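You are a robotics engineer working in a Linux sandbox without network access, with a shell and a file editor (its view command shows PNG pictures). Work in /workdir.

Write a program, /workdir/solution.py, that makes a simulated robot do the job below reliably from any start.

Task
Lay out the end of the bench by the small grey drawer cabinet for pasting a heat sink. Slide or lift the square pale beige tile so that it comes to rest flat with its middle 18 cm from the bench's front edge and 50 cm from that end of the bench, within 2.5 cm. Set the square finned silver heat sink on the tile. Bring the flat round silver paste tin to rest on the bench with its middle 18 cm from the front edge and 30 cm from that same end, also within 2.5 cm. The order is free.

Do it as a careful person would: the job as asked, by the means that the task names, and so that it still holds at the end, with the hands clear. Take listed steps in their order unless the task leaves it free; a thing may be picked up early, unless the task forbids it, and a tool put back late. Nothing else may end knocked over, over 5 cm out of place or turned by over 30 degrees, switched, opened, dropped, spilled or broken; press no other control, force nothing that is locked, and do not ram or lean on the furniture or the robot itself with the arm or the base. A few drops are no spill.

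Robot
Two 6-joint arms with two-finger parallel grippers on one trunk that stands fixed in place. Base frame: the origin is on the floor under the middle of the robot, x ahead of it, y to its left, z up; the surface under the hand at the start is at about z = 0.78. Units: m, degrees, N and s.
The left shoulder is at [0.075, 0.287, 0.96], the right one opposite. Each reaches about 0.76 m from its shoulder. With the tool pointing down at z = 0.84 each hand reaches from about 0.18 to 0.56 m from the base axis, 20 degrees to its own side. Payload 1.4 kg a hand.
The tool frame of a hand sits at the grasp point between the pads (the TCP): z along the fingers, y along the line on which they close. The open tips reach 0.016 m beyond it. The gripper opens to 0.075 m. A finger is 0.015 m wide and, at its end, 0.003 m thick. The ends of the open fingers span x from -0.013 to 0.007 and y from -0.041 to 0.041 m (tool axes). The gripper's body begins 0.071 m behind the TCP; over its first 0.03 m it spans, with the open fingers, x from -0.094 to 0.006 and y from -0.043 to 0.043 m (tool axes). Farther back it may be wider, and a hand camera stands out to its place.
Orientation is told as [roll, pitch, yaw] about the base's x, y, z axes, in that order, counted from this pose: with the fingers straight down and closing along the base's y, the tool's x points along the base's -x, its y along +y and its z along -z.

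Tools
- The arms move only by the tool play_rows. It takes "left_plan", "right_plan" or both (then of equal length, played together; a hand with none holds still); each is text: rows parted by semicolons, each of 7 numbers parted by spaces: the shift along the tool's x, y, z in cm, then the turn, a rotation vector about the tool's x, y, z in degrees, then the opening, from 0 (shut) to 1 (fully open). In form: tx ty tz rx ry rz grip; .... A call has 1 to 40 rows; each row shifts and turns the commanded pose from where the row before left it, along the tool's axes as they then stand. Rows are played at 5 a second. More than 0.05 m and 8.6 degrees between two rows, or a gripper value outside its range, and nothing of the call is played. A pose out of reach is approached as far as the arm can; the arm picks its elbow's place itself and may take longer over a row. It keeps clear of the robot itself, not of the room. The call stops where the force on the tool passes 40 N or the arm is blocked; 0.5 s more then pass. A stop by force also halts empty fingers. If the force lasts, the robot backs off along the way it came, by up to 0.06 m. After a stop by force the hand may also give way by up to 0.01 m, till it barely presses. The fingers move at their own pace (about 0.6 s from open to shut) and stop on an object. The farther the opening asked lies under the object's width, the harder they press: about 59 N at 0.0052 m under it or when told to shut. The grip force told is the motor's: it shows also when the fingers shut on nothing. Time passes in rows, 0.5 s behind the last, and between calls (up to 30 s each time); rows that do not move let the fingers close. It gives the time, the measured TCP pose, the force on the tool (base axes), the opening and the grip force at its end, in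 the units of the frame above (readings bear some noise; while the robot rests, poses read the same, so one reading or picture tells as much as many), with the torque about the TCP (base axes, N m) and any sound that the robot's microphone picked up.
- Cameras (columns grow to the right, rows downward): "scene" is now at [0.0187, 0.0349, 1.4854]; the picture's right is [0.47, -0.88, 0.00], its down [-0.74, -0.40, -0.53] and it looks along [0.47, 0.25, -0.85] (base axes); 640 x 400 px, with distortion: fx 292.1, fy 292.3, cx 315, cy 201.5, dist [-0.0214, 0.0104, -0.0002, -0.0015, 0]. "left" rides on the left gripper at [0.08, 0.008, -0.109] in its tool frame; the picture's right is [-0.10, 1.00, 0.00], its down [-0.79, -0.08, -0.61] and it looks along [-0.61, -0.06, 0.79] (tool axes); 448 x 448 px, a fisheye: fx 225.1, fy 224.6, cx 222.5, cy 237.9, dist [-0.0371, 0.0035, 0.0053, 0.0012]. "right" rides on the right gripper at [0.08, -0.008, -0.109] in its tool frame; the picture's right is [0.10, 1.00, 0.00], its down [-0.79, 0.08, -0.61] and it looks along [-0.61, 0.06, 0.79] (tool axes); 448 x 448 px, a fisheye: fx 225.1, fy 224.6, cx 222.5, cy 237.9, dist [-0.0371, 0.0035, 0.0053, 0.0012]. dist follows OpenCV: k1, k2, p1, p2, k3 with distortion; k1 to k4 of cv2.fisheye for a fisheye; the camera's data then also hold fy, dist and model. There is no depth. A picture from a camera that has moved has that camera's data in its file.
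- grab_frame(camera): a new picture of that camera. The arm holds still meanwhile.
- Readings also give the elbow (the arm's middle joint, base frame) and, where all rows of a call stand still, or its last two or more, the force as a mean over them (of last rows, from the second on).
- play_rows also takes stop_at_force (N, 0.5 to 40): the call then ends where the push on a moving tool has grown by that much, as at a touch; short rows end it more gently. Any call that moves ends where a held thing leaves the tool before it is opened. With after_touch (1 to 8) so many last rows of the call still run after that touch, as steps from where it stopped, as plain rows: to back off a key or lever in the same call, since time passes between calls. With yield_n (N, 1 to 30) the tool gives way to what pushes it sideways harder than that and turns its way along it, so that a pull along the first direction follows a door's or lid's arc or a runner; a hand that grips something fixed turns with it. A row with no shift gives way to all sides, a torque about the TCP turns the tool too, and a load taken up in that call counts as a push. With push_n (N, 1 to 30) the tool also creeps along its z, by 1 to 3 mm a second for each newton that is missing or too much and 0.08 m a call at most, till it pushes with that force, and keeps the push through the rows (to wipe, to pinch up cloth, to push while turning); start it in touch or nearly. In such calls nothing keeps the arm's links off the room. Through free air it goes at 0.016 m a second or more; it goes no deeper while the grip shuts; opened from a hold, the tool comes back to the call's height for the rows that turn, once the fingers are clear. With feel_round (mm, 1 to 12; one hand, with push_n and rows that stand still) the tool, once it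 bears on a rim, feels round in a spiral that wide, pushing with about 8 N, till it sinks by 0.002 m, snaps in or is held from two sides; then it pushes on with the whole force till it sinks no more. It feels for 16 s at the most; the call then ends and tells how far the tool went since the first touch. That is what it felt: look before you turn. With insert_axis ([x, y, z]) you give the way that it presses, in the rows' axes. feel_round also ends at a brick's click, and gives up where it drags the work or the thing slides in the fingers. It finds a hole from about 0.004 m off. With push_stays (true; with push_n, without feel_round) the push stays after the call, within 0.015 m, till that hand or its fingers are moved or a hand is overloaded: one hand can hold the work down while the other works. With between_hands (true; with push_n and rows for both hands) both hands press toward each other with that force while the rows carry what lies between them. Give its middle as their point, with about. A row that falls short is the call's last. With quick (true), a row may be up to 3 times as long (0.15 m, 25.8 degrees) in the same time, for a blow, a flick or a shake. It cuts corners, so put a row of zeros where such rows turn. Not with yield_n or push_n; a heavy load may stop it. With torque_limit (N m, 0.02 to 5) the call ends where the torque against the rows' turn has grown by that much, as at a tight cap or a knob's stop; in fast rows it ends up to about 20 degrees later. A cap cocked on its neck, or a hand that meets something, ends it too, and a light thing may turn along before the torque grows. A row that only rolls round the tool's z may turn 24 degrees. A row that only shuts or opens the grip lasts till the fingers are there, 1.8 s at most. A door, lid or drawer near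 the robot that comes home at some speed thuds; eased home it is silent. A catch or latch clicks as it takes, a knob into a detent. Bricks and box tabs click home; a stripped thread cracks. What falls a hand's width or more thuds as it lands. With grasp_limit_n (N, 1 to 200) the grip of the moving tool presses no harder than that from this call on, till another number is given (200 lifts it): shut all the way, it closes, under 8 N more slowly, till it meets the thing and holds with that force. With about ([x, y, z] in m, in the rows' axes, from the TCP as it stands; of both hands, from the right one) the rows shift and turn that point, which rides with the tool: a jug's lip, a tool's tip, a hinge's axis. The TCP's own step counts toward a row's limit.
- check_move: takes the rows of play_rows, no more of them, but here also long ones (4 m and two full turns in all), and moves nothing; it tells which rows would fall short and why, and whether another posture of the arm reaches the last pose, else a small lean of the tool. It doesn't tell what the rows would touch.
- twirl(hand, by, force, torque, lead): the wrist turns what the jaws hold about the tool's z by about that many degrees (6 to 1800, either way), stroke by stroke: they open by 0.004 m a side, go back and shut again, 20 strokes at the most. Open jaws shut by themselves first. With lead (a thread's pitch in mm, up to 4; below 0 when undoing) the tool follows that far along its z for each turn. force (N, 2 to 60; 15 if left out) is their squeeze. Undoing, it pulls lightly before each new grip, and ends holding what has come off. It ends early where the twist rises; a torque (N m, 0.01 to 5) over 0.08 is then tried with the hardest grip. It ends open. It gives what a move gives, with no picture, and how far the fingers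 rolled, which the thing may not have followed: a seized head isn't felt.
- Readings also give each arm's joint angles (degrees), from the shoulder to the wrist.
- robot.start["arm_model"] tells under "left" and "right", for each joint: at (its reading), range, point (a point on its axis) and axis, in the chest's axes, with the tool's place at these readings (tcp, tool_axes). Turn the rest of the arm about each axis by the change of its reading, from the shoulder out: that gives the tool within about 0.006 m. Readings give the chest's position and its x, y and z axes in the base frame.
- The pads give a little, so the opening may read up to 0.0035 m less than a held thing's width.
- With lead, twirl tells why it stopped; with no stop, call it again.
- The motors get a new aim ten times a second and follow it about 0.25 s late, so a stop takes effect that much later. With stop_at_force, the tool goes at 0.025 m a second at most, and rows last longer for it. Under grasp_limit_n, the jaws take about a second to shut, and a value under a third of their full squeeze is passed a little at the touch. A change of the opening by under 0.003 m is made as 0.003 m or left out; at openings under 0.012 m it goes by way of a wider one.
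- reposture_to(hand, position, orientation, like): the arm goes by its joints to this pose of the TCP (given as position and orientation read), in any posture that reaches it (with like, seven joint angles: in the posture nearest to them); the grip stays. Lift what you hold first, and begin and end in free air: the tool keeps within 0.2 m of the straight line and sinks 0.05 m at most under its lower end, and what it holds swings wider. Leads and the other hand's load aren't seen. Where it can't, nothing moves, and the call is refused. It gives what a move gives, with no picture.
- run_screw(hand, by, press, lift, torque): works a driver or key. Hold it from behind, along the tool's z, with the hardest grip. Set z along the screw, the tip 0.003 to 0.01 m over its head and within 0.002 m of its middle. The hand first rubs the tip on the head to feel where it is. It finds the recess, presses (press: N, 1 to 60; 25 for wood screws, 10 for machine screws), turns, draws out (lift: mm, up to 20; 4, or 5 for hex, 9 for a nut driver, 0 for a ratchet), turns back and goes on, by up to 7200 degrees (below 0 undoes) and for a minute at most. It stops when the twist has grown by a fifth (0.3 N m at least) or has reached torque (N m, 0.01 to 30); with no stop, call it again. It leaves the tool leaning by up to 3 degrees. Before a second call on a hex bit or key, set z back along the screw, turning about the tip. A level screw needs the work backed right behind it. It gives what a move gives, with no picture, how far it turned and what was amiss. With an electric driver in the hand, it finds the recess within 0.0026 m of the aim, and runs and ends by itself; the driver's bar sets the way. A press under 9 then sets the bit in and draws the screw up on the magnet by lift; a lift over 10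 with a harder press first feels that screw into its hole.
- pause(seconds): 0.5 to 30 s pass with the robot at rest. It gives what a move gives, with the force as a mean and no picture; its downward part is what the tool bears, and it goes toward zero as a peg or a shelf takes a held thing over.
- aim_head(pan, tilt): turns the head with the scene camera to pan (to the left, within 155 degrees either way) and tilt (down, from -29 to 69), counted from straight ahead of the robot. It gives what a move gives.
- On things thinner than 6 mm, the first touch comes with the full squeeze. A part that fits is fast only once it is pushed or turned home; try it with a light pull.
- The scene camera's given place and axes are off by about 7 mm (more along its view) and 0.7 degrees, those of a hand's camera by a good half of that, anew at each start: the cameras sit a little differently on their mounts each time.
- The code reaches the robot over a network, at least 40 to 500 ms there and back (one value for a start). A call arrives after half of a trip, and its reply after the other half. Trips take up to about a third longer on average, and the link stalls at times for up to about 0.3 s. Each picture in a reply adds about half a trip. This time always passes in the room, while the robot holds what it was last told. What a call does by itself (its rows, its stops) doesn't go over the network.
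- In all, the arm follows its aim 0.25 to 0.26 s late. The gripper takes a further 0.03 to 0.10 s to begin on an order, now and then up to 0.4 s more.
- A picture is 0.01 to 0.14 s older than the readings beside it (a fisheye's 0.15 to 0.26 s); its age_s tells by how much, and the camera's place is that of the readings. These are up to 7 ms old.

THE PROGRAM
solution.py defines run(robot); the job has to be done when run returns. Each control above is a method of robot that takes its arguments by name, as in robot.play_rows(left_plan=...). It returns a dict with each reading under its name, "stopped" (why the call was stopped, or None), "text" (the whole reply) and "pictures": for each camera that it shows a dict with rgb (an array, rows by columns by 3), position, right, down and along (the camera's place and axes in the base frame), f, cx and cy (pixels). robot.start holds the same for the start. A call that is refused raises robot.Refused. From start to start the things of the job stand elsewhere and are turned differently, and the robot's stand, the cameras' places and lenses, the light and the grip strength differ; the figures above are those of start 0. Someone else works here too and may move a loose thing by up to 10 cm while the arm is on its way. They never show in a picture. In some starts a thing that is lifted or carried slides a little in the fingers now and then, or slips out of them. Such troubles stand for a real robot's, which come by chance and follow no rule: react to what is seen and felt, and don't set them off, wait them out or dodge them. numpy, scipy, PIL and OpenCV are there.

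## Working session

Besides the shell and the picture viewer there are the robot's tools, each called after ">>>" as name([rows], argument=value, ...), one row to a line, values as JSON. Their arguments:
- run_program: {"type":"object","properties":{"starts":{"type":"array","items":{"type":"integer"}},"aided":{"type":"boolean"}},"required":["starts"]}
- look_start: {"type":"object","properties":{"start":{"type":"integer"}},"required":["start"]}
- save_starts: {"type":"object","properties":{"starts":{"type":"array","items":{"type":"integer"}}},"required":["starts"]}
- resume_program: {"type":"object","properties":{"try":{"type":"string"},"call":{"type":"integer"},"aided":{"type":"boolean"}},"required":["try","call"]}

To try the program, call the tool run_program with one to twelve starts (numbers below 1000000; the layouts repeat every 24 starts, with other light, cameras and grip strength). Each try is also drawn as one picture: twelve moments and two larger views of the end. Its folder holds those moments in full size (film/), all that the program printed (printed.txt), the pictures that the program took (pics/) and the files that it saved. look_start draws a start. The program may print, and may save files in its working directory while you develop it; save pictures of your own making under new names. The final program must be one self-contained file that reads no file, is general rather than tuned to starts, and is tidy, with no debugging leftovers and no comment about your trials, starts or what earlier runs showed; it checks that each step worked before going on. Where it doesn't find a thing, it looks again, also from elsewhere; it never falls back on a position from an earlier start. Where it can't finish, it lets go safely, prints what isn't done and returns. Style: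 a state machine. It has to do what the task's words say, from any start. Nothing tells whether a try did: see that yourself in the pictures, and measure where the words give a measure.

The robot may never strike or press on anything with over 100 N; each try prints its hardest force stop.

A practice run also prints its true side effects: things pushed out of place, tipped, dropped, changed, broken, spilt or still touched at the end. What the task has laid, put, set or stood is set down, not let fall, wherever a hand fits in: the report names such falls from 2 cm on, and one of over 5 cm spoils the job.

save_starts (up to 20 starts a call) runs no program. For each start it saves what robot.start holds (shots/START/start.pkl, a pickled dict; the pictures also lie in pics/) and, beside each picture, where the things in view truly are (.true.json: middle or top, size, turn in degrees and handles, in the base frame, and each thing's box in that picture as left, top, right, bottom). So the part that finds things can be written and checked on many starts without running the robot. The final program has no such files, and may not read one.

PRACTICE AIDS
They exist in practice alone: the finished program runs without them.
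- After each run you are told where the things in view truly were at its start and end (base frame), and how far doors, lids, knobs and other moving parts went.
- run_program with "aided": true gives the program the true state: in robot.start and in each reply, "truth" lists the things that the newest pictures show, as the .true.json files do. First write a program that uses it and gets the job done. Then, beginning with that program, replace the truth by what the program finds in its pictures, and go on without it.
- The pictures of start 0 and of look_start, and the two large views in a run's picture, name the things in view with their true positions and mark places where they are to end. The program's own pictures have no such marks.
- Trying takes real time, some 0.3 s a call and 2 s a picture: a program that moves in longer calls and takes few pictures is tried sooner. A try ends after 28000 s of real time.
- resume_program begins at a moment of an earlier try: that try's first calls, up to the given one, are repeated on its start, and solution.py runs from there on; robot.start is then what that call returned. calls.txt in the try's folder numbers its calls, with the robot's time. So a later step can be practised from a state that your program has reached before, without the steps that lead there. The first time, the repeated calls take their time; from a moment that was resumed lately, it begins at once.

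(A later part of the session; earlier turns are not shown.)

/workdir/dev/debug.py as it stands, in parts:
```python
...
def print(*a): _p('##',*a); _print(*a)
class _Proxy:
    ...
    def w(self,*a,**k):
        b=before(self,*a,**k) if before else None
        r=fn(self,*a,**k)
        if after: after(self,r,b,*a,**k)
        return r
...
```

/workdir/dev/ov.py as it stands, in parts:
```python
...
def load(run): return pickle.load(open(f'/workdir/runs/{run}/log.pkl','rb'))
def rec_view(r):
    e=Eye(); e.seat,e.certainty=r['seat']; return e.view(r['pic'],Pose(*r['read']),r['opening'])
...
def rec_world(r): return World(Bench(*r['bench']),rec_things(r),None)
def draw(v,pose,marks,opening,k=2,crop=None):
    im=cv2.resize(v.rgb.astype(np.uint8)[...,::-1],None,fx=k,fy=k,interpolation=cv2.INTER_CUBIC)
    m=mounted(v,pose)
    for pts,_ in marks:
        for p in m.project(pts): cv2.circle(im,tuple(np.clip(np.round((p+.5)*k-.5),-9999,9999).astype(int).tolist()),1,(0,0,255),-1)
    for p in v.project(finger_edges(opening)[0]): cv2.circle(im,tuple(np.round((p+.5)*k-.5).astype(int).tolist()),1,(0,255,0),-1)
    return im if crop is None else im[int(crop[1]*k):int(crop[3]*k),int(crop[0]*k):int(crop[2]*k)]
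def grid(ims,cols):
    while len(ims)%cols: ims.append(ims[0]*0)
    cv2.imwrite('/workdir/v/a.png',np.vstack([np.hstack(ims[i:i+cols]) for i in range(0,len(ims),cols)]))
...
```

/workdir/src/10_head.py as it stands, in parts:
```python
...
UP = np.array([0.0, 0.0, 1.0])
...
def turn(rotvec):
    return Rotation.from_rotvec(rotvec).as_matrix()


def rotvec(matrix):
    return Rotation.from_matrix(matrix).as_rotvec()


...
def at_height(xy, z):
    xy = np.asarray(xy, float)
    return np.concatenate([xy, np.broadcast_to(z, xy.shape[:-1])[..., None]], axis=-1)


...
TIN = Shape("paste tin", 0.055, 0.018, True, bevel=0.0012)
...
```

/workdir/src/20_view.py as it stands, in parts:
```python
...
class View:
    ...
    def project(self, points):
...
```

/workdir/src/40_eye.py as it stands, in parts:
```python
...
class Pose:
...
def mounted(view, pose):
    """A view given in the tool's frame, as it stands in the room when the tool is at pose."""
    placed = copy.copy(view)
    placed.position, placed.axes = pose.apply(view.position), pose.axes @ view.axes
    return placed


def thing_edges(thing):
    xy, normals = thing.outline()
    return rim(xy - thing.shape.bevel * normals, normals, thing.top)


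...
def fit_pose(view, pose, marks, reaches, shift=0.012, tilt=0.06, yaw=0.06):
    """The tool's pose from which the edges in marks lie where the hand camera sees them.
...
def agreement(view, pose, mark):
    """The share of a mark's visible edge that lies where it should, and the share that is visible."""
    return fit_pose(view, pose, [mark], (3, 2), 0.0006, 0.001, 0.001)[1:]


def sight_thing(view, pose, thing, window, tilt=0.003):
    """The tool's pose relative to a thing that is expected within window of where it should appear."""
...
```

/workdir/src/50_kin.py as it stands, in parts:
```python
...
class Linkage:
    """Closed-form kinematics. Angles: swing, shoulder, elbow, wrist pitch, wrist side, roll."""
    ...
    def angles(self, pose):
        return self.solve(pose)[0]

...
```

```bash
cd /workdir; cat src/70_arm.py src/80_job.py dev/debug.py dev/ov.py dev/t11.py dev/show.sh dev/lib.py
```

```text
# ---------------------------------------------------------------- moving an arm

JOINT_PLAY = np.radians([0.2, 0.55, 0.42, 0.32, 0.27, 0.25])
MOST_SAG = np.radians([1.5, 2.0, 2.5, 4.0, 4.0, 2.0])
PARKING = {"left": (0.22, 0.38, 1.02), "right": (0.22, -0.40, 1.02)}
BRISK, SLOW = 0.025, 0.007
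ROWS_PER_CALL = 40


class Trouble(Exception):
    """A step didn't go as it should."""


class Arm:
    """An arm with its gripper and camera. Poses are those on the head camera's map.

    shift and twist take the motors' readings to the map; they are learnt from the hand camera, and twist
    swings round with the arm.
    lead and sag take the wanted joint angles to a command that makes up for friction and load.
    """

    def __init__(self, robot, hand):
        self.robot, self.hand = robot, hand
        self.link = Linkage(robot.start, hand)
        self.eye = Eye()
        self.shift, self.twist = np.zeros(3), np.zeros(3)
        self.lead, self.sag = np.zeros(6), np.zeros(6)
        self.note(robot.start)
        self.command = self.read
        self.grip = min(self.opening / FULL_OPENING, 1.0)
        self.parked = False
        self.eye.view(robot.start["pictures"][hand], self.read, self.opening)

    def note(self, reply):
        self.read = read_pose(reply, self.hand)
        self.opening = reply[f"{self.hand}_opening"]

    def swing(self, pose):
        return turn(UP * bearing(pose.apply(self.link.wrist) - self.link.base))

    def on_map(self, read):
        return Pose(read.position + self.shift, turn(self.swing(read) @ self.twist) @ read.axes)

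    def as_read(self, pose):
        read = Pose(pose.position - self.shift, pose.axes)
        for _ in range(2):
            read = Pose(read.position, turn(-self.swing(read) @ self.twist) @ pose.axes)
        return read

    @property
    def pose(self):
        return self.on_map(self.read)

    def correct(self, pose):
        """Take this as the pose in which the tool truly is."""
        self.shift = pose.position - self.read.position
        self.twist = self.swing(self.read).T @ rotvec(pose.axes @ self.read.axes.T)

    def joints_for(self, pose):
        return self.link.angles(self.as_read(pose))

    def spare(self, pose):
        return self.link.spare(self.as_read(pose))

    def look(self):
        picture = self.robot.grab_frame(camera=self.hand)["pictures"][self.hand]
        return self.eye.view(picture, self.read, self.opening)

    def play(self, commands, **options):
        """Command these poses, a row each."""
        for first in range(0, len(commands), ROWS_PER_CALL):
            rows, last = [], self.command
            for pose in commands[first:first + ROWS_PER_CALL]:
                row = [*100 * last.local(pose.position), *np.degrees(rotvec(last.axes.T @ pose.axes)), self.grip]
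                rows.append(" ".join(f"{value:.4f}" for value in row))
                last = pose
            try:
                reply = self.robot.play_rows(**{f"{self.hand}_plan": "; ".join(rows)}, **options)
            except self.robot.Refused as refusal:
                raise Trouble(f"the move was refused: {refusal}") from refusal
            self.note(reply)
            self.command, self.parked = last, False
            if reply["stopped"]:
                self.command, self.lead, self.sag = self.read, np.zeros(6), np.zeros(6)
                raise Trouble(reply["stopped"])

    def follow(self, path, learn=True):
        """Take the joints through these sets of angles; with learn, what they fall short by is made up next time."""
        joints, commands = self.link.angles(self.read), [self.command]
        for goal in path:
            self.lead = np.clip(self.lead + 6 * (goal - joints), -JOINT_PLAY, JOINT_PLAY)
            commands += between(commands[-1], self.link.pose(goal + self.lead - self.sag), 0.045, 0.14)
            joints = goal
        self.play(commands[1:] + commands[-1:])
        if learn:
            self.sag = np.clip(self.sag + 0.7 * (self.link.angles(self.read) - joints), -MOST_SAG, MOST_SAG)

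    def move(self, *poses, step=SLOW, learn=True):
        """Move the tool through these poses in straight lines."""
        stations = [self.pose, *poses]
        way = [pose for a, b in zip(stations, stations[1:]) for pose in between(a, b, step, 4 * step)]
        self.follow([self.joints_for(pose) for pose in way], learn)

    def miss(self, pose):
        return length(self.pose.position - pose.position)

    def reach(self, pose, tolerance=0.0025, step=SLOW):
        """Move to a pose in free air and make good what is missing."""
        for _ in range(3):
            self.move(pose, step=step)
            if self.miss(pose) < tolerance:
                break

    def relax(self):
        """Stop leaning on whatever the tool touches."""
        self.lead, self.sag = np.zeros(6), np.zeros(6)
        self.play(between(self.command, self.read, 0.01, 0.05))

    def set_opening(self, opening, **options):
        self.grip = opening / FULL_OPENING
        self.play([self.command] * 4, **options)

    def way_home(self, world, low):
        """Joint angles from a pose over the bench to the parking place, by the way with the most room."""
        home = self.link.angles(Pose(np.array(PARKING[self.hand]), TOOL_DOWN))
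        back = self.link.base[:2] - low.position[:2]
        options = []
        for rise, retreat in itertools.product((0.0, 0.04, 0.08), (0.0, 0.06, 0.12)):
            via = low.shifted(at_height(retreat * back / length(back), rise))
            if (rise or retreat) and (world is None or self.spare(via) < MIN_SPARE):
                continue
            path = [self.joints_for(pose) for pose in [low, *between(low, via, BRISK)]]
            path += list(np.linspace(path[-1], home, int(np.abs(home - path[-1]).max() / 0.07) + 2)[1:])
            if world is None:
                return path
            poses = [self.on_map(self.link.pose(angles)) for angles in path]
            gaps = clearance(world, self, poses, FULL_OPENING)
            gaps = np.minimum(gaps, tool_points(poses, FINGERTIP)[:, 2] - BENCH_Z)
            wanted = np.minimum(gaps[0] + 0.3 * length(tool_points(poses, np.zeros(3)) - low.position), 0.07)
            options.append((min((gaps - wanted).min(), 0.0) - 0.02 * (rise + retreat), path))
        return max(options, key=lambda option: option[0])[1]

    def park(self, world):
        if not self.parked:
            self.follow(self.way_home(world, self.pose)[1:])
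            if self.opening < FULL_OPENING - 0.002:
                self.set_opening(FULL_OPENING)
            self.parked = True

    def come_to(self, world, pose):
        """Go from the parking place to a pose over the bench."""
        self.follow(self.way_home(world, pose)[::-1])


# ---------------------------------------------------------------- the job

GOALS = {TILE: (0.18, 0.50), TIN: (0.18, 0.30)}
HEAD_POSES = ((5, 60), (25, 60), (-15, 55), (5, 45), (5, 68))
GRIP_FORCE = 30
MOST_STEPS = 24


class State(Enum):
    SURVEY = "survey"
    CHOOSE = "choose"
    APPROACH = "approach"
    PUSH = "push"
    GRASP = "grasp"
    CARRY = "carry"
    SET_DOWN = "set_down"
    WITHDRAW = "withdraw"
    FINISHED = "finished"


def level_fix(fitted, pose, thing):
    """Read a fit against a thing as news of the thing's place; of the tool it only tells height and tilt."""
    twist = rotvec(fitted.axes @ pose.axes.T)[2]
    shift = (pose.position - fitted.position) * [1, 1, 0]
    middle = Pose(at_height(thing.xy, 0.0), np.eye(3)).spun(-twist, fitted.position).shifted(shift)
    return fitted.spun(-twist, fitted.position).shifted(shift), replace(thing, xy=middle.position[:2], yaw=thing.yaw - twist)


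class Job:
    def __init__(self, robot):
        self.robot = robot
        self.arms = {hand: Arm(robot, hand) for hand in HANDS}
        self.world = None
        self.step = None
        self.steps = 0
        self.doubted = None
        self.held = None

    @property
    def arm(self):
        return self.arms[self.step.hand]

    def run(self):
        state = State.SURVEY
        while state != State.FINISHED:
            try:
                state = getattr(self, state.value)()
            except Trouble as trouble:
                print(f"{state.value}: {trouble}")
                state = State.WITHDRAW

    def survey(self):
        for arm in self.arms.values():
            arm.park(self.world)
        self.robot.aim_head(pan=5, tilt=60)
        view = View(self.robot.grab_frame(camera="scene")["pictures"]["scene"])
        bench = find_bench(view)
        things = find_things(view, bench)
        bench.cabinet = find_cabinet(view.without(*(thing.block() for thing in things.values())), bench)
        self.world = World(bench, things, Clutter(view, bench, things))
        return State.CHOOSE if len(things) == 3 else State.FINISHED

    def goal(self, shape):
        return self.world.things[TILE].xy if shape == SINK else self.world.bench.place(*GOALS[shape])

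    def choose(self):
        world = self.world
        off = {shape: length(thing.xy - self.goal(shape)) for shape, thing in world.things.items()}
        print({shape.name: round(value * 1000) for shape, value in off.items()})
        self.steps += 1
        if self.steps > 7:
            return State.FINISHED
        self.step = None
        if off[TILE] > 0.01:
            self.step = plan_push(world, self.arms, TILE, self.goal(TILE))
        elif off[TIN] > 0.01:
            self.step = (plan_delivery(world, self.arms, TIN, self.goal(TIN), BENCH_Z)
                         or plan_push(world, self.arms, TIN, self.goal(TIN), 0.06))
        elif off[SINK] > 0.01:
            self.step = plan_delivery(world, self.arms, SINK, self.goal(SINK), world.things[TILE].top)
        return State.APPROACH if self.step else State.FINISHED

    def sight_step(self, window):
        """Correct the arm's pose by the thing that it is about to touch; gives by how much."""
        arm, thing = self.arm, self.step.thing
        seen = sight(arm.look(), arm.pose, thing, self.world.marks([thing.shape]), window)
        if seen is None:
            raise Trouble(f"the {thing.shape.name} isn't where it was")
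        pose, borne_out = seen
        trusted = self.doubted and self.doubted.shape == thing.shape and length(self.doubted.xy - thing.xy) < 0.005
        if not (borne_out or trusted):
            self.doubted = thing
            raise Trouble(f"the {thing.shape.name} seems to have been moved")
        change = arm.miss(pose)
        arm.correct(pose)
        return change

    def sight_again(self):
        arm, thing = self.arm, self.step.thing
        pose = sight_thing(arm.look(), arm.pose, thing, 0.02)
        if pose is None or arm.miss(pose) > 0.01:
            raise Trouble(f"the {thing.shape.name} isn't where it was")
        arm.correct(pose)

    def approach(self):
        arm, step = self.arm, self.step
        arm.come_to(self.world, step.far)
        self.sight_step(0.05)
        if min(arm.spare(step.hover), arm.spare(step.contact)) < 0.6 * MIN_SPARE:
            raise Trouble("this way is out of reach")
        arm.grip = step.opening / FULL_OPENING
        arm.reach(step.hover, 0.003, step=0.012)
        for _ in range(3):
            self.sight_again()
            if arm.miss(step.hover) < 0.004:
                break
            arm.reach(step.hover)
        arm.move(step.contact)
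        if arm.miss(step.contact) > 0.007:
            raise Trouble("the fingers met something on the way down")
        return State.PUSH if isinstance(step, Push) else State.GRASP

    def track(self, thing, window):
        """Where the thing is now, by the hand camera."""
        arm = self.arm
        fitted = sight_thing(arm.look(), arm.pose, thing, window)
        if fitted is None:
            raise Trouble(f"lost sight of the {thing.shape.name}")
        pose, thing = level_fix(fitted, arm.pose, thing)
        arm.correct(pose)
        self.world = self.world.moved(thing)
        return thing

    def push(self):
        arm, step = self.arm, self.step
        thing = self.track(step.thing, 0.02)
        way = (step.goal - step.thing.xy) / length(step.goal - step.thing.xy)
        aside = np.array([-way[1], way[0]])
        stuck = 0
        while (left := (step.goal - thing.xy) @ way) > 0.004:
            stride = min(left, 0.025)
            steer = np.clip((step.goal - thing.xy) @ aside * stride / max(left - 0.02, stride), -0.3 * stride, 0.3 * stride)
            start = arm.pose.position[:2]
            arm.move(Pose(at_height(start + stride * way + steer * aside, step.contact.position[2]), step.contact.axes))
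            moved = self.track(replace(thing, xy=thing.xy + arm.pose.position[:2] - start), 0.025)
            stuck = stuck + 1 if (moved.xy - thing.xy) @ way < 0.2 * stride else 0
            thing = moved
            if stuck > 3:
                raise Trouble(f"the {thing.shape.name} doesn't follow the fingers")
        arm.relax()
        arm.move(arm.pose.shifted(at_height(-0.008 * way, 0.002)))
        return State.WITHDRAW

    def grasp(self):
        arm, step = self.arm, self.step
        arm.set_opening(0.0, grasp_limit_n=GRIP_FORCE)
        arm.play([arm.command] * 3)
        if abs(arm.opening - step.thing.shape.width + 0.001) > 0.004:
            raise Trouble(f"the fingers didn't close on the {step.thing.shape.name}")
        across = arm.pose.axes[:2, 1]
        thing = replace(step.thing, xy=step.thing.xy + across * ((arm.pose.position[:2] - step.thing.xy) @ across),
                        yaw=step.route[0].yaw)
        self.held = (arm.pose, thing)
        return State.CARRY

    def carry(self):
        arm, step = self.arm, self.step
        for station in step.route:
            grasp, thing = self.held
            arm.reach(carried(grasp, thing, station), 0.004, step=0.012)
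            view = arm.look()
            fitted = sight_thing(view, grasp, thing, 0.02)
            if fitted:
                self.held = grasp, thing = (Pose(fitted.position, grasp.axes), thing) if False else self.held
            view = view.without(grasp.local(thing.block()), margin=4)
        return State.SET_DOWN

    def set_down(self):
        arm, (grasp, thing) = self.arm, self.held
        pose = carried(grasp, thing, self.step.goal)
        for depth in (0.005, 0.010, 0.015, 0.02):
            arm.move(pose.shifted(-UP * depth), step=0.004, learn=False)
            if arm.pose.position[2] > pose.position[2] - depth + 0.004:
                break
        arm.relax()
        arm.set_opening(FULL_OPENING)
        self.held = None
        self.world = self.world.moved(self.step.goal)
        return State.WITHDRAW

    def withdraw(self):
        arm = self.arm
        arm.relax()
        if arm.grip == 0:
            arm.set_opening(FULL_OPENING)
        rise = BENCH_Z + 0.05 - arm.pose.apply(FINGERTIP)[2]
        if rise > 0:
            arm.move(arm.pose.shifted(UP * rise))
        return State.SURVEY


def run(robot):
    Job(robot).run()


# ======== development only
import pickle, traceback, time as _time
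_N={'tile':'ceramic tile','sink':'spare heat sink','tin':'thermal paste tin'}
_LOG=[]; _VERB=VERBOSE
def _f(v,k=1e3): return '['+' '.join('%.1f'%(x*k) for x in v)+']'
def _ang(p):
    e=Rotation.from_matrix(p.axes@TOOL_DOWN).as_euler('yxz',degrees=True); return 'yaw %.0f tilt %.0f lean %.0f'%(e[2],-e[0],e[1])
_OUT=[]
def _p(*a): _OUT.append(' '.join(str(x) for x in a))
_print=print
def print(*a): _p('##',*a); _print(*a)
class _Proxy:
    def __init__(s,r): s._r=r; s.start=r.start; s.Refused=r.Refused; s.job=None; s.n=0; s.t=0
    def __getattr__(s,name):
        fn=getattr(s._r,name)
        def call(**kw):
            res=fn(**kw); s.n+=1
            if name=='grab_frame':
                j=s.job; cam=kw['camera']; rec=dict(n=s.n,cam=cam,pic=res['pictures'][cam],truth=res.get('truth'))
                if cam in HANDS:
                    a=j.arms[cam]; rec.update(read=(a.read.position,a.read.axes),pose=(a.pose.position,a.pose.axes),opening=a.opening,seat=(a.eye.seat,a.eye.certainty))
                    if j.held: rec['held']=((j.held[0].position,j.held[0].axes),(j.held[1].shape.name,j.held[1].xy,j.held[1].yaw,j.held[1].foot))
                    if j.world: rec['bench']=(j.world.bench.corner,j.world.bench.inward,j.world.bench.along,j.world.bench.cabinet); rec['things']={t.shape.name:(t.xy,t.yaw,t.foot) for t in j.world.things.values()}
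                _LOG.append(rec)
                T={t['name']:t for t in res.get('truth') or []}
                _p('   pic',len(_LOG)-1,cam,'call',s.n,' '.join('%s %s y%.0f t%.0f'%(k,_f(T[n]['centre']),T[n]['yaw'],T[n]['tilt']) for k,n in _N.items() if n in T))
            elif res.get('stopped'): _p('   STOPPED',res['text'].splitlines()[-2:])
            if 'time' in res: s.t=res['time']; s.last=res
            return res
        return call
def _wrap(cls,name,after=None,before=None):
    fn=getattr(cls,name)
    def w(self,*a,**k):
        b=before(self,*a,**k) if before else None
        r=fn(self,*a,**k)
        if after: after(self,r,b,*a,**k)
        return r
    setattr(cls,name,w)
def _mv(self,r,b,*poses,**k):
    g=poses[-1]; _p('  move',self.hand,'t %.1f'%self.robot.t,'to',_f(g.position),'err',_f(self.pose.position-g.position),_f(rotvec(self.pose.axes@g.axes.T),57.3),'tipz %.1f'%((self.pose.apply(FINGERTIP)[2]-BENCH_Z)*1e3),'sag',_f(self.sag,57.3),'op %.1f'%(self.opening*1e3),'sp %.0f'%(self.link.spare(self.read)*1e3),'F',self.robot.last[self.hand+'_wrist_force'])
_wrap(Arm,'move',_mv)
_wrap(Arm,'correct',lambda s,r,b,p:_p('  correct by',_f(p.position-b.position),_f(rotvec(p.axes@b.axes.T),57.3),'shift',_f(s.shift),_f(s.twist,57.3),'tipz %.1f'%((s.pose.apply(FINGERTIP)[2]-BENCH_Z)*1e3)),lambda s,p:s.pose)
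def _ch(self,r,b):
    j=self.step; w=self.world
    if w: _p('  world',_f(w.bench.corner),'ang %.1f'%np.degrees(bearing(w.bench.inward)),_f(w.bench.cabinet),' '.join('%s %s uw%s y%.0f f%.0f m%.2f'%(t.shape.name,_f(t.xy),_f(w.bench.measure(t.xy)),np.degrees(t.yaw),(t.foot-BENCH_Z)*1e3,t.match) for t in w.things.values()))
    if r==State.APPROACH:
        g=j.goal if isinstance(j,Push) else j.goal.xy
        _p('  plan',type(j).__name__,j.thing.shape.name,j.hand,_ang(j.contact),'->',_f(g),_f(w.bench.measure(g)))
_wrap(Job,'choose',_ch)
for _s in State:
    if hasattr(Job,_s.value): _wrap(Job,_s.value,None,lambda self,_s=_s:_p(_s.value.upper(),'t',getattr(self.robot,'t',0),'call',self.robot.n))
def run(robot):
    p=_Proxy(robot); job=Job(p); p.job=job
    try: job.run()
    except Exception: _p(traceback.format_exc()); _print(traceback.format_exc()[-600:])
    finally:
        open('debug.txt','w').write('\n'.join(_OUT)+'\n')
        st={k:v for k,v in robot.start.items()}
        pickle.dump((st,_LOG),open('log.pkl','wb'))
from lib import *
SH={s.name:s for s in (TILE,SINK,TIN)}
def load(run): return pickle.load(open(f'/workdir/runs/{run}/log.pkl','rb'))
def rec_view(r):
    e=Eye(); e.seat,e.certainty=r['seat']; return e.view(r['pic'],Pose(*r['read']),r['opening'])
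def rec_things(r): return {SH[n]:Thing(SH[n],*v) for n,v in r['things'].items()}
def rec_world(r): return World(Bench(*r['bench']),rec_things(r),None)
def draw(v,pose,marks,opening,k=2,crop=None):
    im=cv2.resize(v.rgb.astype(np.uint8)[...,::-1],None,fx=k,fy=k,interpolation=cv2.INTER_CUBIC)
    m=mounted(v,pose)
    for pts,_ in marks:
        for p in m.project(pts): cv2.circle(im,tuple(np.clip(np.round((p+.5)*k-.5),-9999,9999).astype(int).tolist()),1,(0,0,255),-1)
    for p in v.project(finger_edges(opening)[0]): cv2.circle(im,tuple(np.round((p+.5)*k-.5).astype(int).tolist()),1,(0,255,0),-1)
    return im if crop is None else im[int(crop[1]*k):int(crop[3]*k),int(crop[0]*k):int(crop[2]*k)]
def grid(ims,cols):
    while len(ims)%cols: ims.append(ims[0]*0)
    cv2.imwrite('/workdir/v/a.png',np.vstack([np.hstack(ims[i:i+cols]) for i in range(0,len(ims),cols)]))
if __name__=='__main__':
    ims=[]
    for a in sys.argv[1:]:
        if '_' in a: st,log=load(a); continue
        r=log[int(a)]; v=rec_view(r); w=rec_world(r)
        ims.append(draw(v,Pose(*r['pose']),[thing_edges(t) for t in w.things.values()]+bench_edges(w.bench),r['opening'],k=1.25,crop=(0,30,448,370)))
    grid(ims,min(3,len(ims)))
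from ov import *
import time,re
# first looks of each approach, and later looks
for run in sys.argv[1:]:
    st,log=load(run); lines=open(f'/workdir/runs/{run}/debug.txt').read().splitlines(); Ls={h:Linkage(st,h) for h in HANDS}
    first=False
    for l in lines:
        if l.startswith('  plan'): shape=[s for n,s in SH.items() if n in l][0]; first=True; live=True
        if l.startswith(('PUSH','CARRY','WITHDRAW')): live=False
        m=re.match(r'   pic (\d+) (left|right)',l)
        if m and live:
            i=int(m[1]); r=log[i]; v=rec_view(r); w=rec_world(r); w.bench.cabinet=(0.313,0.165); rd=Pose(*r['read']); S=turn(-UP*Ls[m[2]].angles(rd)[0]); t0=time.time()
            if first:
                res=sight(v,rd,w.things[shape],w.marks([shape]),0.05); p,ok=res if res else (None,None); first=False
            else:
                p=sight_thing(v,Pose(rd.position+sh,tw@rd.axes),w.things[shape],0.02); ok='  '
            if p is None: print(run,i,shape.name,'NONE'); continue
            sh=p.position-rd.position; tw=p.axes@rd.axes.T
            print(run,i,m[2],shape.name,ok,sh*1e3,np.degrees(S@rotvec(tw)),' '.join('%.1f/%.1f'%agreement(v,p,k) for k in [thing_edges(w.things[shape])]+w.marks([shape])),'%.1fs'%(time.time()-t0))
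#!/bin/sh
# usage: show.sh run from to
sed -n "$2,$3p" /workdir/runs/$1/debug.txt | sed -E 's/ sag \[[^]]*\]//; s/ F \[.*//; s/  move (left|right) t/ mv/; s/\.0 /  /g; s/\.0\]/]/g; s/  +/ /g' | cut -c1-${4:-170}
import sys,glob,pickle
sys.path.insert(0,'/workdir/dev')
from cam import tr,Cam
exec(compile(''.join(open(f).read() for f in sorted(glob.glob('/workdir/src/*.py'))),'sol','exec'))
np.set_printoptions(precision=1,suppress=True,linewidth=200)
```

```bash
cd /workdir/dev; python3 t11.py 011_start27 011_start28; python3 ov.py 011_start27 24 26
```

```text
011_start27 1 right tile True [-19.    1.6   4.8] [ 0.8 -5.5 -1.7] 1.0/1.0 0.9/1.0 0.8/1.0 1.0/0.6 1.0/0.3 0.5s
011_start27 2 right tile    [-20.4   1.2   2. ] [ 0.4 -5.5 -1.9] 1.0/1.0 0.9/0.9 0.7/1.0 0.9/0.4 1.0/0.1 0.3s
011_start27 15 right tile True [-3.5 -6.4  4.8] [ 0.1 -6.5 -1.5] 1.0/1.0 0.0/0.0 0.0/0.0 0.0/0.0 0.0/0.0 0.5s
011_start27 16 right tile    [-3.3 -7.   4.6] [ 0.5 -6.5 -1.3] 1.0/1.0 0.0/0.0 0.0/0.0 0.0/0.0 0.0/0.0 0.3s
011_start27 24 left paste tin True [  0.7 -16.   -5.8] [ 3.5  5.1 -2.8] 0.9/0.8 0.0/0.0 0.1/0.8 0.0/0.3 0.2/0.7 0.2s
011_start27 26 left paste tin False [ -5.1 -17.  -12.5] [ 1.7  0.8 -0. ] 1.0/0.8 0.0/0.0 0.0/1.0 0.0/0.3 0.0/0.0 0.2s
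011_start27 27 left paste tin    [ -7.2 -11.5 -11. ] [ 1.6  0.9 -0. ] 1.0/1.0 0.0/0.0 0.0/0.5 0.0/0.2 0.0/0.0 0.0s
011_start27 28 left paste tin    [ -6.6 -10.3 -10.5] [ 1.6  0.9 -0. ] 1.0/1.0 0.0/0.0 0.0/0.5 0.0/0.2 0.0/0.0 0.0s
011_start27 29 left paste tin    [-6.2 -9.6 -8.5] [ 1.6  0.9 -0. ] 1.0/1.0 0.0/0.0 0.0/0.4 0.0/0.2 0.0/0.0 0.0s
011_start27 34 left heat sink True [-4.5 -5.4  2.4] [2.6 3.4 1.2] 1.0/1.0 0.0/0.0 0.0/0.0 1.0/0.1 1.0/0.7 0.4s
011_start27 35 left heat sink    [-7.8 -6.3  1.4] [3.  3.  0.9] 0.9/0.7 0.0/0.0 0.0/0.0 0.0/0.0 0.9/0.7 0.2s
011_start27 36 left heat sink    [-7.9 -6.6  1.4] [2.9 2.9 1.1] 0.9/0.6 0.0/0.0 0.0/0.0 0.0/0.0 0.9/0.7 0.2s
011_start27 37 heat sink NONE
011_start27 39 left heat sink True [-5.9 -5.6  2. ] [2.6 3.1 1.1] 1.0/1.0 0.0/0.0 0.0/0.0 0.9/0.1 1.0/0.7 0.3s
011_start27 40 left heat sink    [-8.4 -6.9  0.2] [2.9 2.7 0.9] 1.0/0.7 0.0/0.0 0.0/0.0 0.0/0.0 0.9/0.7 0.2s
011_start27 41 left heat sink    [-8.4 -6.9  0.7] [2.9 2.7 0.9] 0.9/0.8 0.0/0.0 0.0/0.0 0.0/0.0 0.9/0.7 0.2s
011_start27 42 heat sink NONE
011_start27 44 left heat sink True [-5.4 -5.5  1.2] [2.7 3.2 1.1] 1.0/1.0 0.0/0.0 0.0/0.0 0.9/0.1 1.0/0.7 0.4s
011_start27 45 left heat sink    [-8.3 -5.3  0.9] [3.1 2.8 1.2] 1.0/0.7 0.0/0.0 0.0/0.0 0.0/0.0 0.9/0.7 0.2s
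011_start27 46 left heat sink    [-9.2 -7.5  2.1] [3.  2.9 3.6] 1.0/0.4 0.0/0.0 0.0/0.0 0.0/0.0 0.7/0.5 0.2s
011_start28 1 right tile True [ 7.8 14.8  8.2] [ 0.7 -5.6  2.8] 1.0/1.0 0.9/0.7 1.0/1.0 0.0/0.5 0.9/0.7 0.5s
011_start28 2 right tile    [ 7.6 14.4  6.7] [ 0.4 -5.6  2.9] 1.0/1.0 0.8/0.6 0.9/1.0 0.1/0.4 0.8/0.7 0.3s
011_start28 14 left paste tin True [2.9 2.7 6.9] [ 4.4 -1.3 -3.5] 1.0/1.0 0.0/0.0 0.9/0.8 0.0/0.0 0.9/0.7 0.1s
011_start28 15 left paste tin    [1.3 3.1 9.1] [ 4.2 -1.8 -3.5] 0.8/1.0 0.0/0.0 0.9/0.4 0.0/0.0 0.8/0.6 0.0s
011_start28 16 paste tin NONE
011_start28 18 left paste tin True [4.  2.8 6.5] [ 4.4 -1.6 -3.6] 0.9/1.0 0.0/0.0 1.0/0.4 0.0/0.0 0.9/0.8 0.1s
011_start28 19 left paste tin    [2.1 3.2 8.5] [ 4.3 -2.  -3.6] 0.8/1.0 0.0/0.0 0.9/0.4 0.0/0.0 0.8/0.6 0.0s
011_start28 20 paste tin NONE
```

View /workdir/v/a.png

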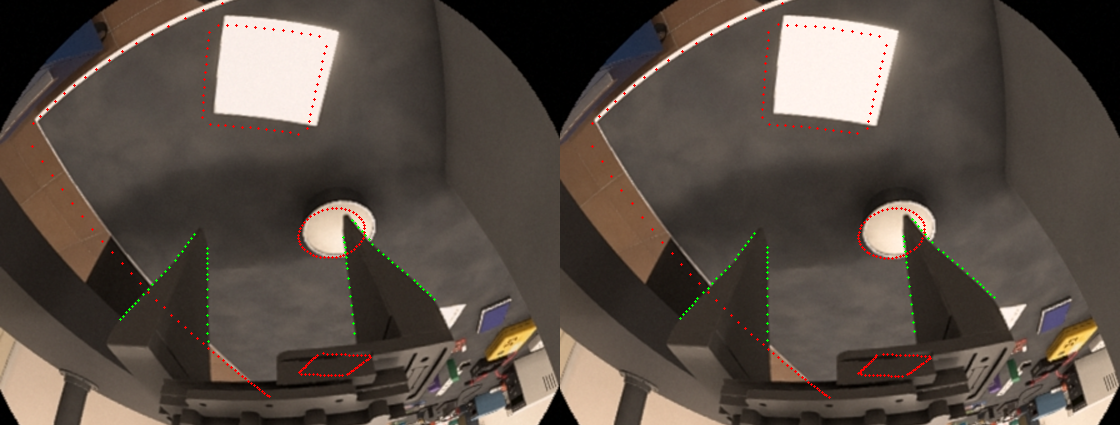

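```bash
cd /workdir/dev; grep -n "pic 2[3-9]\|world" ../runs/011_start27/debug.txt | cut -c1-260 | head -20; cat > t12.py <<'E'
from ov import *
st,log=load('011_start27'); L=Linkage(st,'left')
r=log[24]; v=rec_view(r); w=rec_world(r); rd=Pose(*r['read']); S=turn(UP*L.angles(rd)[0])
p=Pose(rd.position+[-.005,-.006,.002],turn(S@np.radians([2.6,3.2,1.1]))@rd.axes)
marks=w.marks([TIN]); own=thing_edges(w.things[TIN])
ims=[draw(v,p,marks+[own],r['opening'],k=1.25,crop=(0,30,448,370))]
q,met,seen=fit_pose(v,p,marks,(7,5,4,3,2),tilt=.03,yaw=.03)
print((q.position-rd.position)*1e3,np.degrees(S.T@rotvec(q.axes@rd.axes.T)),met,seen,[agreement(v,q,m) for m in [own]+marks])
ims.append(draw(v,q,marks+[own],r['opening'],k=1.25,crop=(0,30,448,370)))
for tl in (0.003,0.03):
    g=sight_thing(v,rd,w.things[TIN],.05,tilt=tl); print((g.position-rd.position)*1e3,np.degrees(S.T@rotvec(g.axes@rd.axes.T)))
g=sight_thing(v,q,w.things[TIN],.05); print((g.position-rd.position)*1e3,np.degrees(S.T@rotvec(g.axes@rd.axes.T)))
grid(ims,2)
E
python3 t12.py
```

```text
5:  world [228.7 351.0] ang 0.6 [316.0 166.0] tile [326.4 57.3] uw[94.4 294.8] y49 f0 m1.00 heat sink [430.5 296.9] uw[201.2 56.4] y66 f0 m1.00 paste tin [448.8 169.2] uw[218.0 184.3] y0 f0 m0.88
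54:  world [228.7 351.1] ang 0.6 [316.0 166.0] tile [424.1 -152.5] uw[189.8 505.8] y57 f0 m0.99 heat sink [430.5 296.9] uw[201.2 56.5] y66 f0 m1.00 paste tin [448.8 169.1] uw[218.0 184.5] y0 f0 m0.87
85:   pic 23 scene call 60 tile [421.0 -135.0 784.0] y148 t0 sink [439.0 304.0 791.0] y-25 t0 tin [454.0 177.0 789.0] y-54 t0
88:  world [228.7 351.1] ang 0.6 [316.0 166.0] tile [418.8 -149.2] uw[184.5 502.4] y59 f0 m0.99 heat sink [430.5 296.9] uw[201.1 56.4] y66 f0 m1.00 paste tin [448.8 169.1] uw[218.0 184.4] y0 f0 m0.86
91:   pic 24 left call 62 tile [421.0 -135.0 784.0] y148 t0 sink [439.0 304.0 791.0] y-25 t0 tin [454.0 177.0 789.0] y-54 t0
95:   pic 25 scene call 66 tile [421.0 -135.0 784.0] y148 t0 sink [439.0 304.0 791.0] y-25 t0 tin [454.0 177.0 789.0] y-54 t0
98:  world [228.7 351.0] ang 0.6 [316.0 166.0] tile [418.8 -149.2] uw[184.5 502.4] y59 f0 m0.99 heat sink [430.5 296.9] uw[201.2 56.4] y66 f0 m1.00 paste tin [448.8 169.1] uw[218.0 184.4] y0 f0 m0.86
101:   pic 26 left call 68 tile [421.0 -135.0 784.0] y148 t0 sink [439.0 304.0 791.0] y-25 t0 tin [454.0 177.0 789.0] y-54 t0
106:   pic 27 left call 72 tile [421.0 -135.0 784.0] y148 t0 sink [439.0 304.0 791.0] y-25 t0 tin [454.0 177.0 789.0] y-54 t0
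110:   pic 28 left call 75 tile [421.0 -135.0 784.0] y148 t0 sink [439.0 304.0 791.0] y-25 t0 tin [454.0 177.0 789.0] y-54 t0
114:   pic 29 left call 77 tile [421.0 -135.0 784.0] y148 t0 sink [439.0 304.0 791.0] y-25 t0 tin [454.0 177.0 789.0] y-54 t0
133:  world [228.7 351.1] ang 0.6 [316.0 166.0] tile [418.7 -149.2] uw[184.4 502.4] y59 f0 m0.99 heat sink [430.5 296.9] uw[201.2 56.4] y66 f0 m1.00 paste tin [416.1 53.3] uw[184.0 299.9] y0 f0 m0.73
156:  world [228.7 351.1] ang 0.6 [316.0 166.0] tile [418.8 -149.2] uw[184.5 502.4] y59 f0 m0.99 heat sink [430.4 296.9] uw[201.1 56.4] y66 f0 m1.00 paste tin [416.1 53.3] uw[184.0 299.9] y0 f0 m0.72
178:  world [228.7 351.1] ang 0.6 [316.0 166.0] tile [418.8 -149.3] uw[184.5 502.5] y59 f0 m0.99 heat sink [430.5 296.9] uw[201.2 56.5] y66 f0 m1.00 paste tin [416.1 53.3] uw[184.1 299.9] y0 f0 m0.73
197:  world [228.7 351.1] ang 0.6 [316.0 166.0] tile [418.8 -149.2] uw[184.5 502.4] y59 f0 m0.99 heat sink [430.5 296.9] uw[201.2 56.4] y66 f0 m1.00 paste tin [416.1 53.3] uw[184.1 299.9] y0 f0 m0.73
[-5.5 -5.9  2.1] [ 2.1  2.9 -0.4] 0.9516285004656719 0.49375 [(0.6798310612609044, 0.625), (0.0, 0.0), (0.992306297815058, 1.0), (0.83737294565197, 0.3), (0.9872206676399624, 0.7916666666666666)]
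[ -5.3 -16.7 -15. ] [ 0.  0. -0.]
[ -5.1 -16.9 -12.7] [ 1.3  0.7 -0. ]
[ -3.1 -17.3 -10.3] [ 2.1  2.8 -0.4]
```

View /workdir/v/a.png

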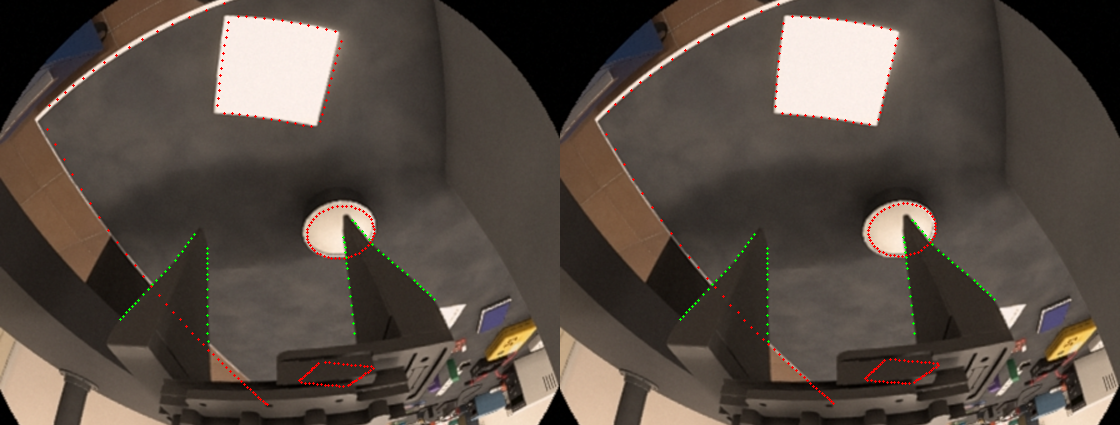

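```bash
cd /workdir/dev; cat > t13.py <<'E'
from ov import *
ims=[]
for run,idx in (('011_start27',(24,27,28,29)),('011_start28',(14,15,16,19))):
    st,log=load(run)
    for i in idx:
        r=log[i]; v=rec_view(r); w=rec_world(r); p=Pose(*r['pose']); t=w.things[TIN]
        c=mounted(v,p).project(at_height(t.xy,t.top)); 
        im=v.rgb.astype(np.uint8)[...,::-1]; x,y=int(c[0]),int(c[1]); h=70
        pad=cv2.copyMakeBorder(im,h,h,h,h,0)
        ims.append(cv2.resize(pad[y:y+2*h,x:x+2*h],None,fx=2.4,fy=2.4,interpolation=cv2.INTER_CUBIC))
grid(ims,4)
E
python3 t13.py
```

```text
(no output)
```

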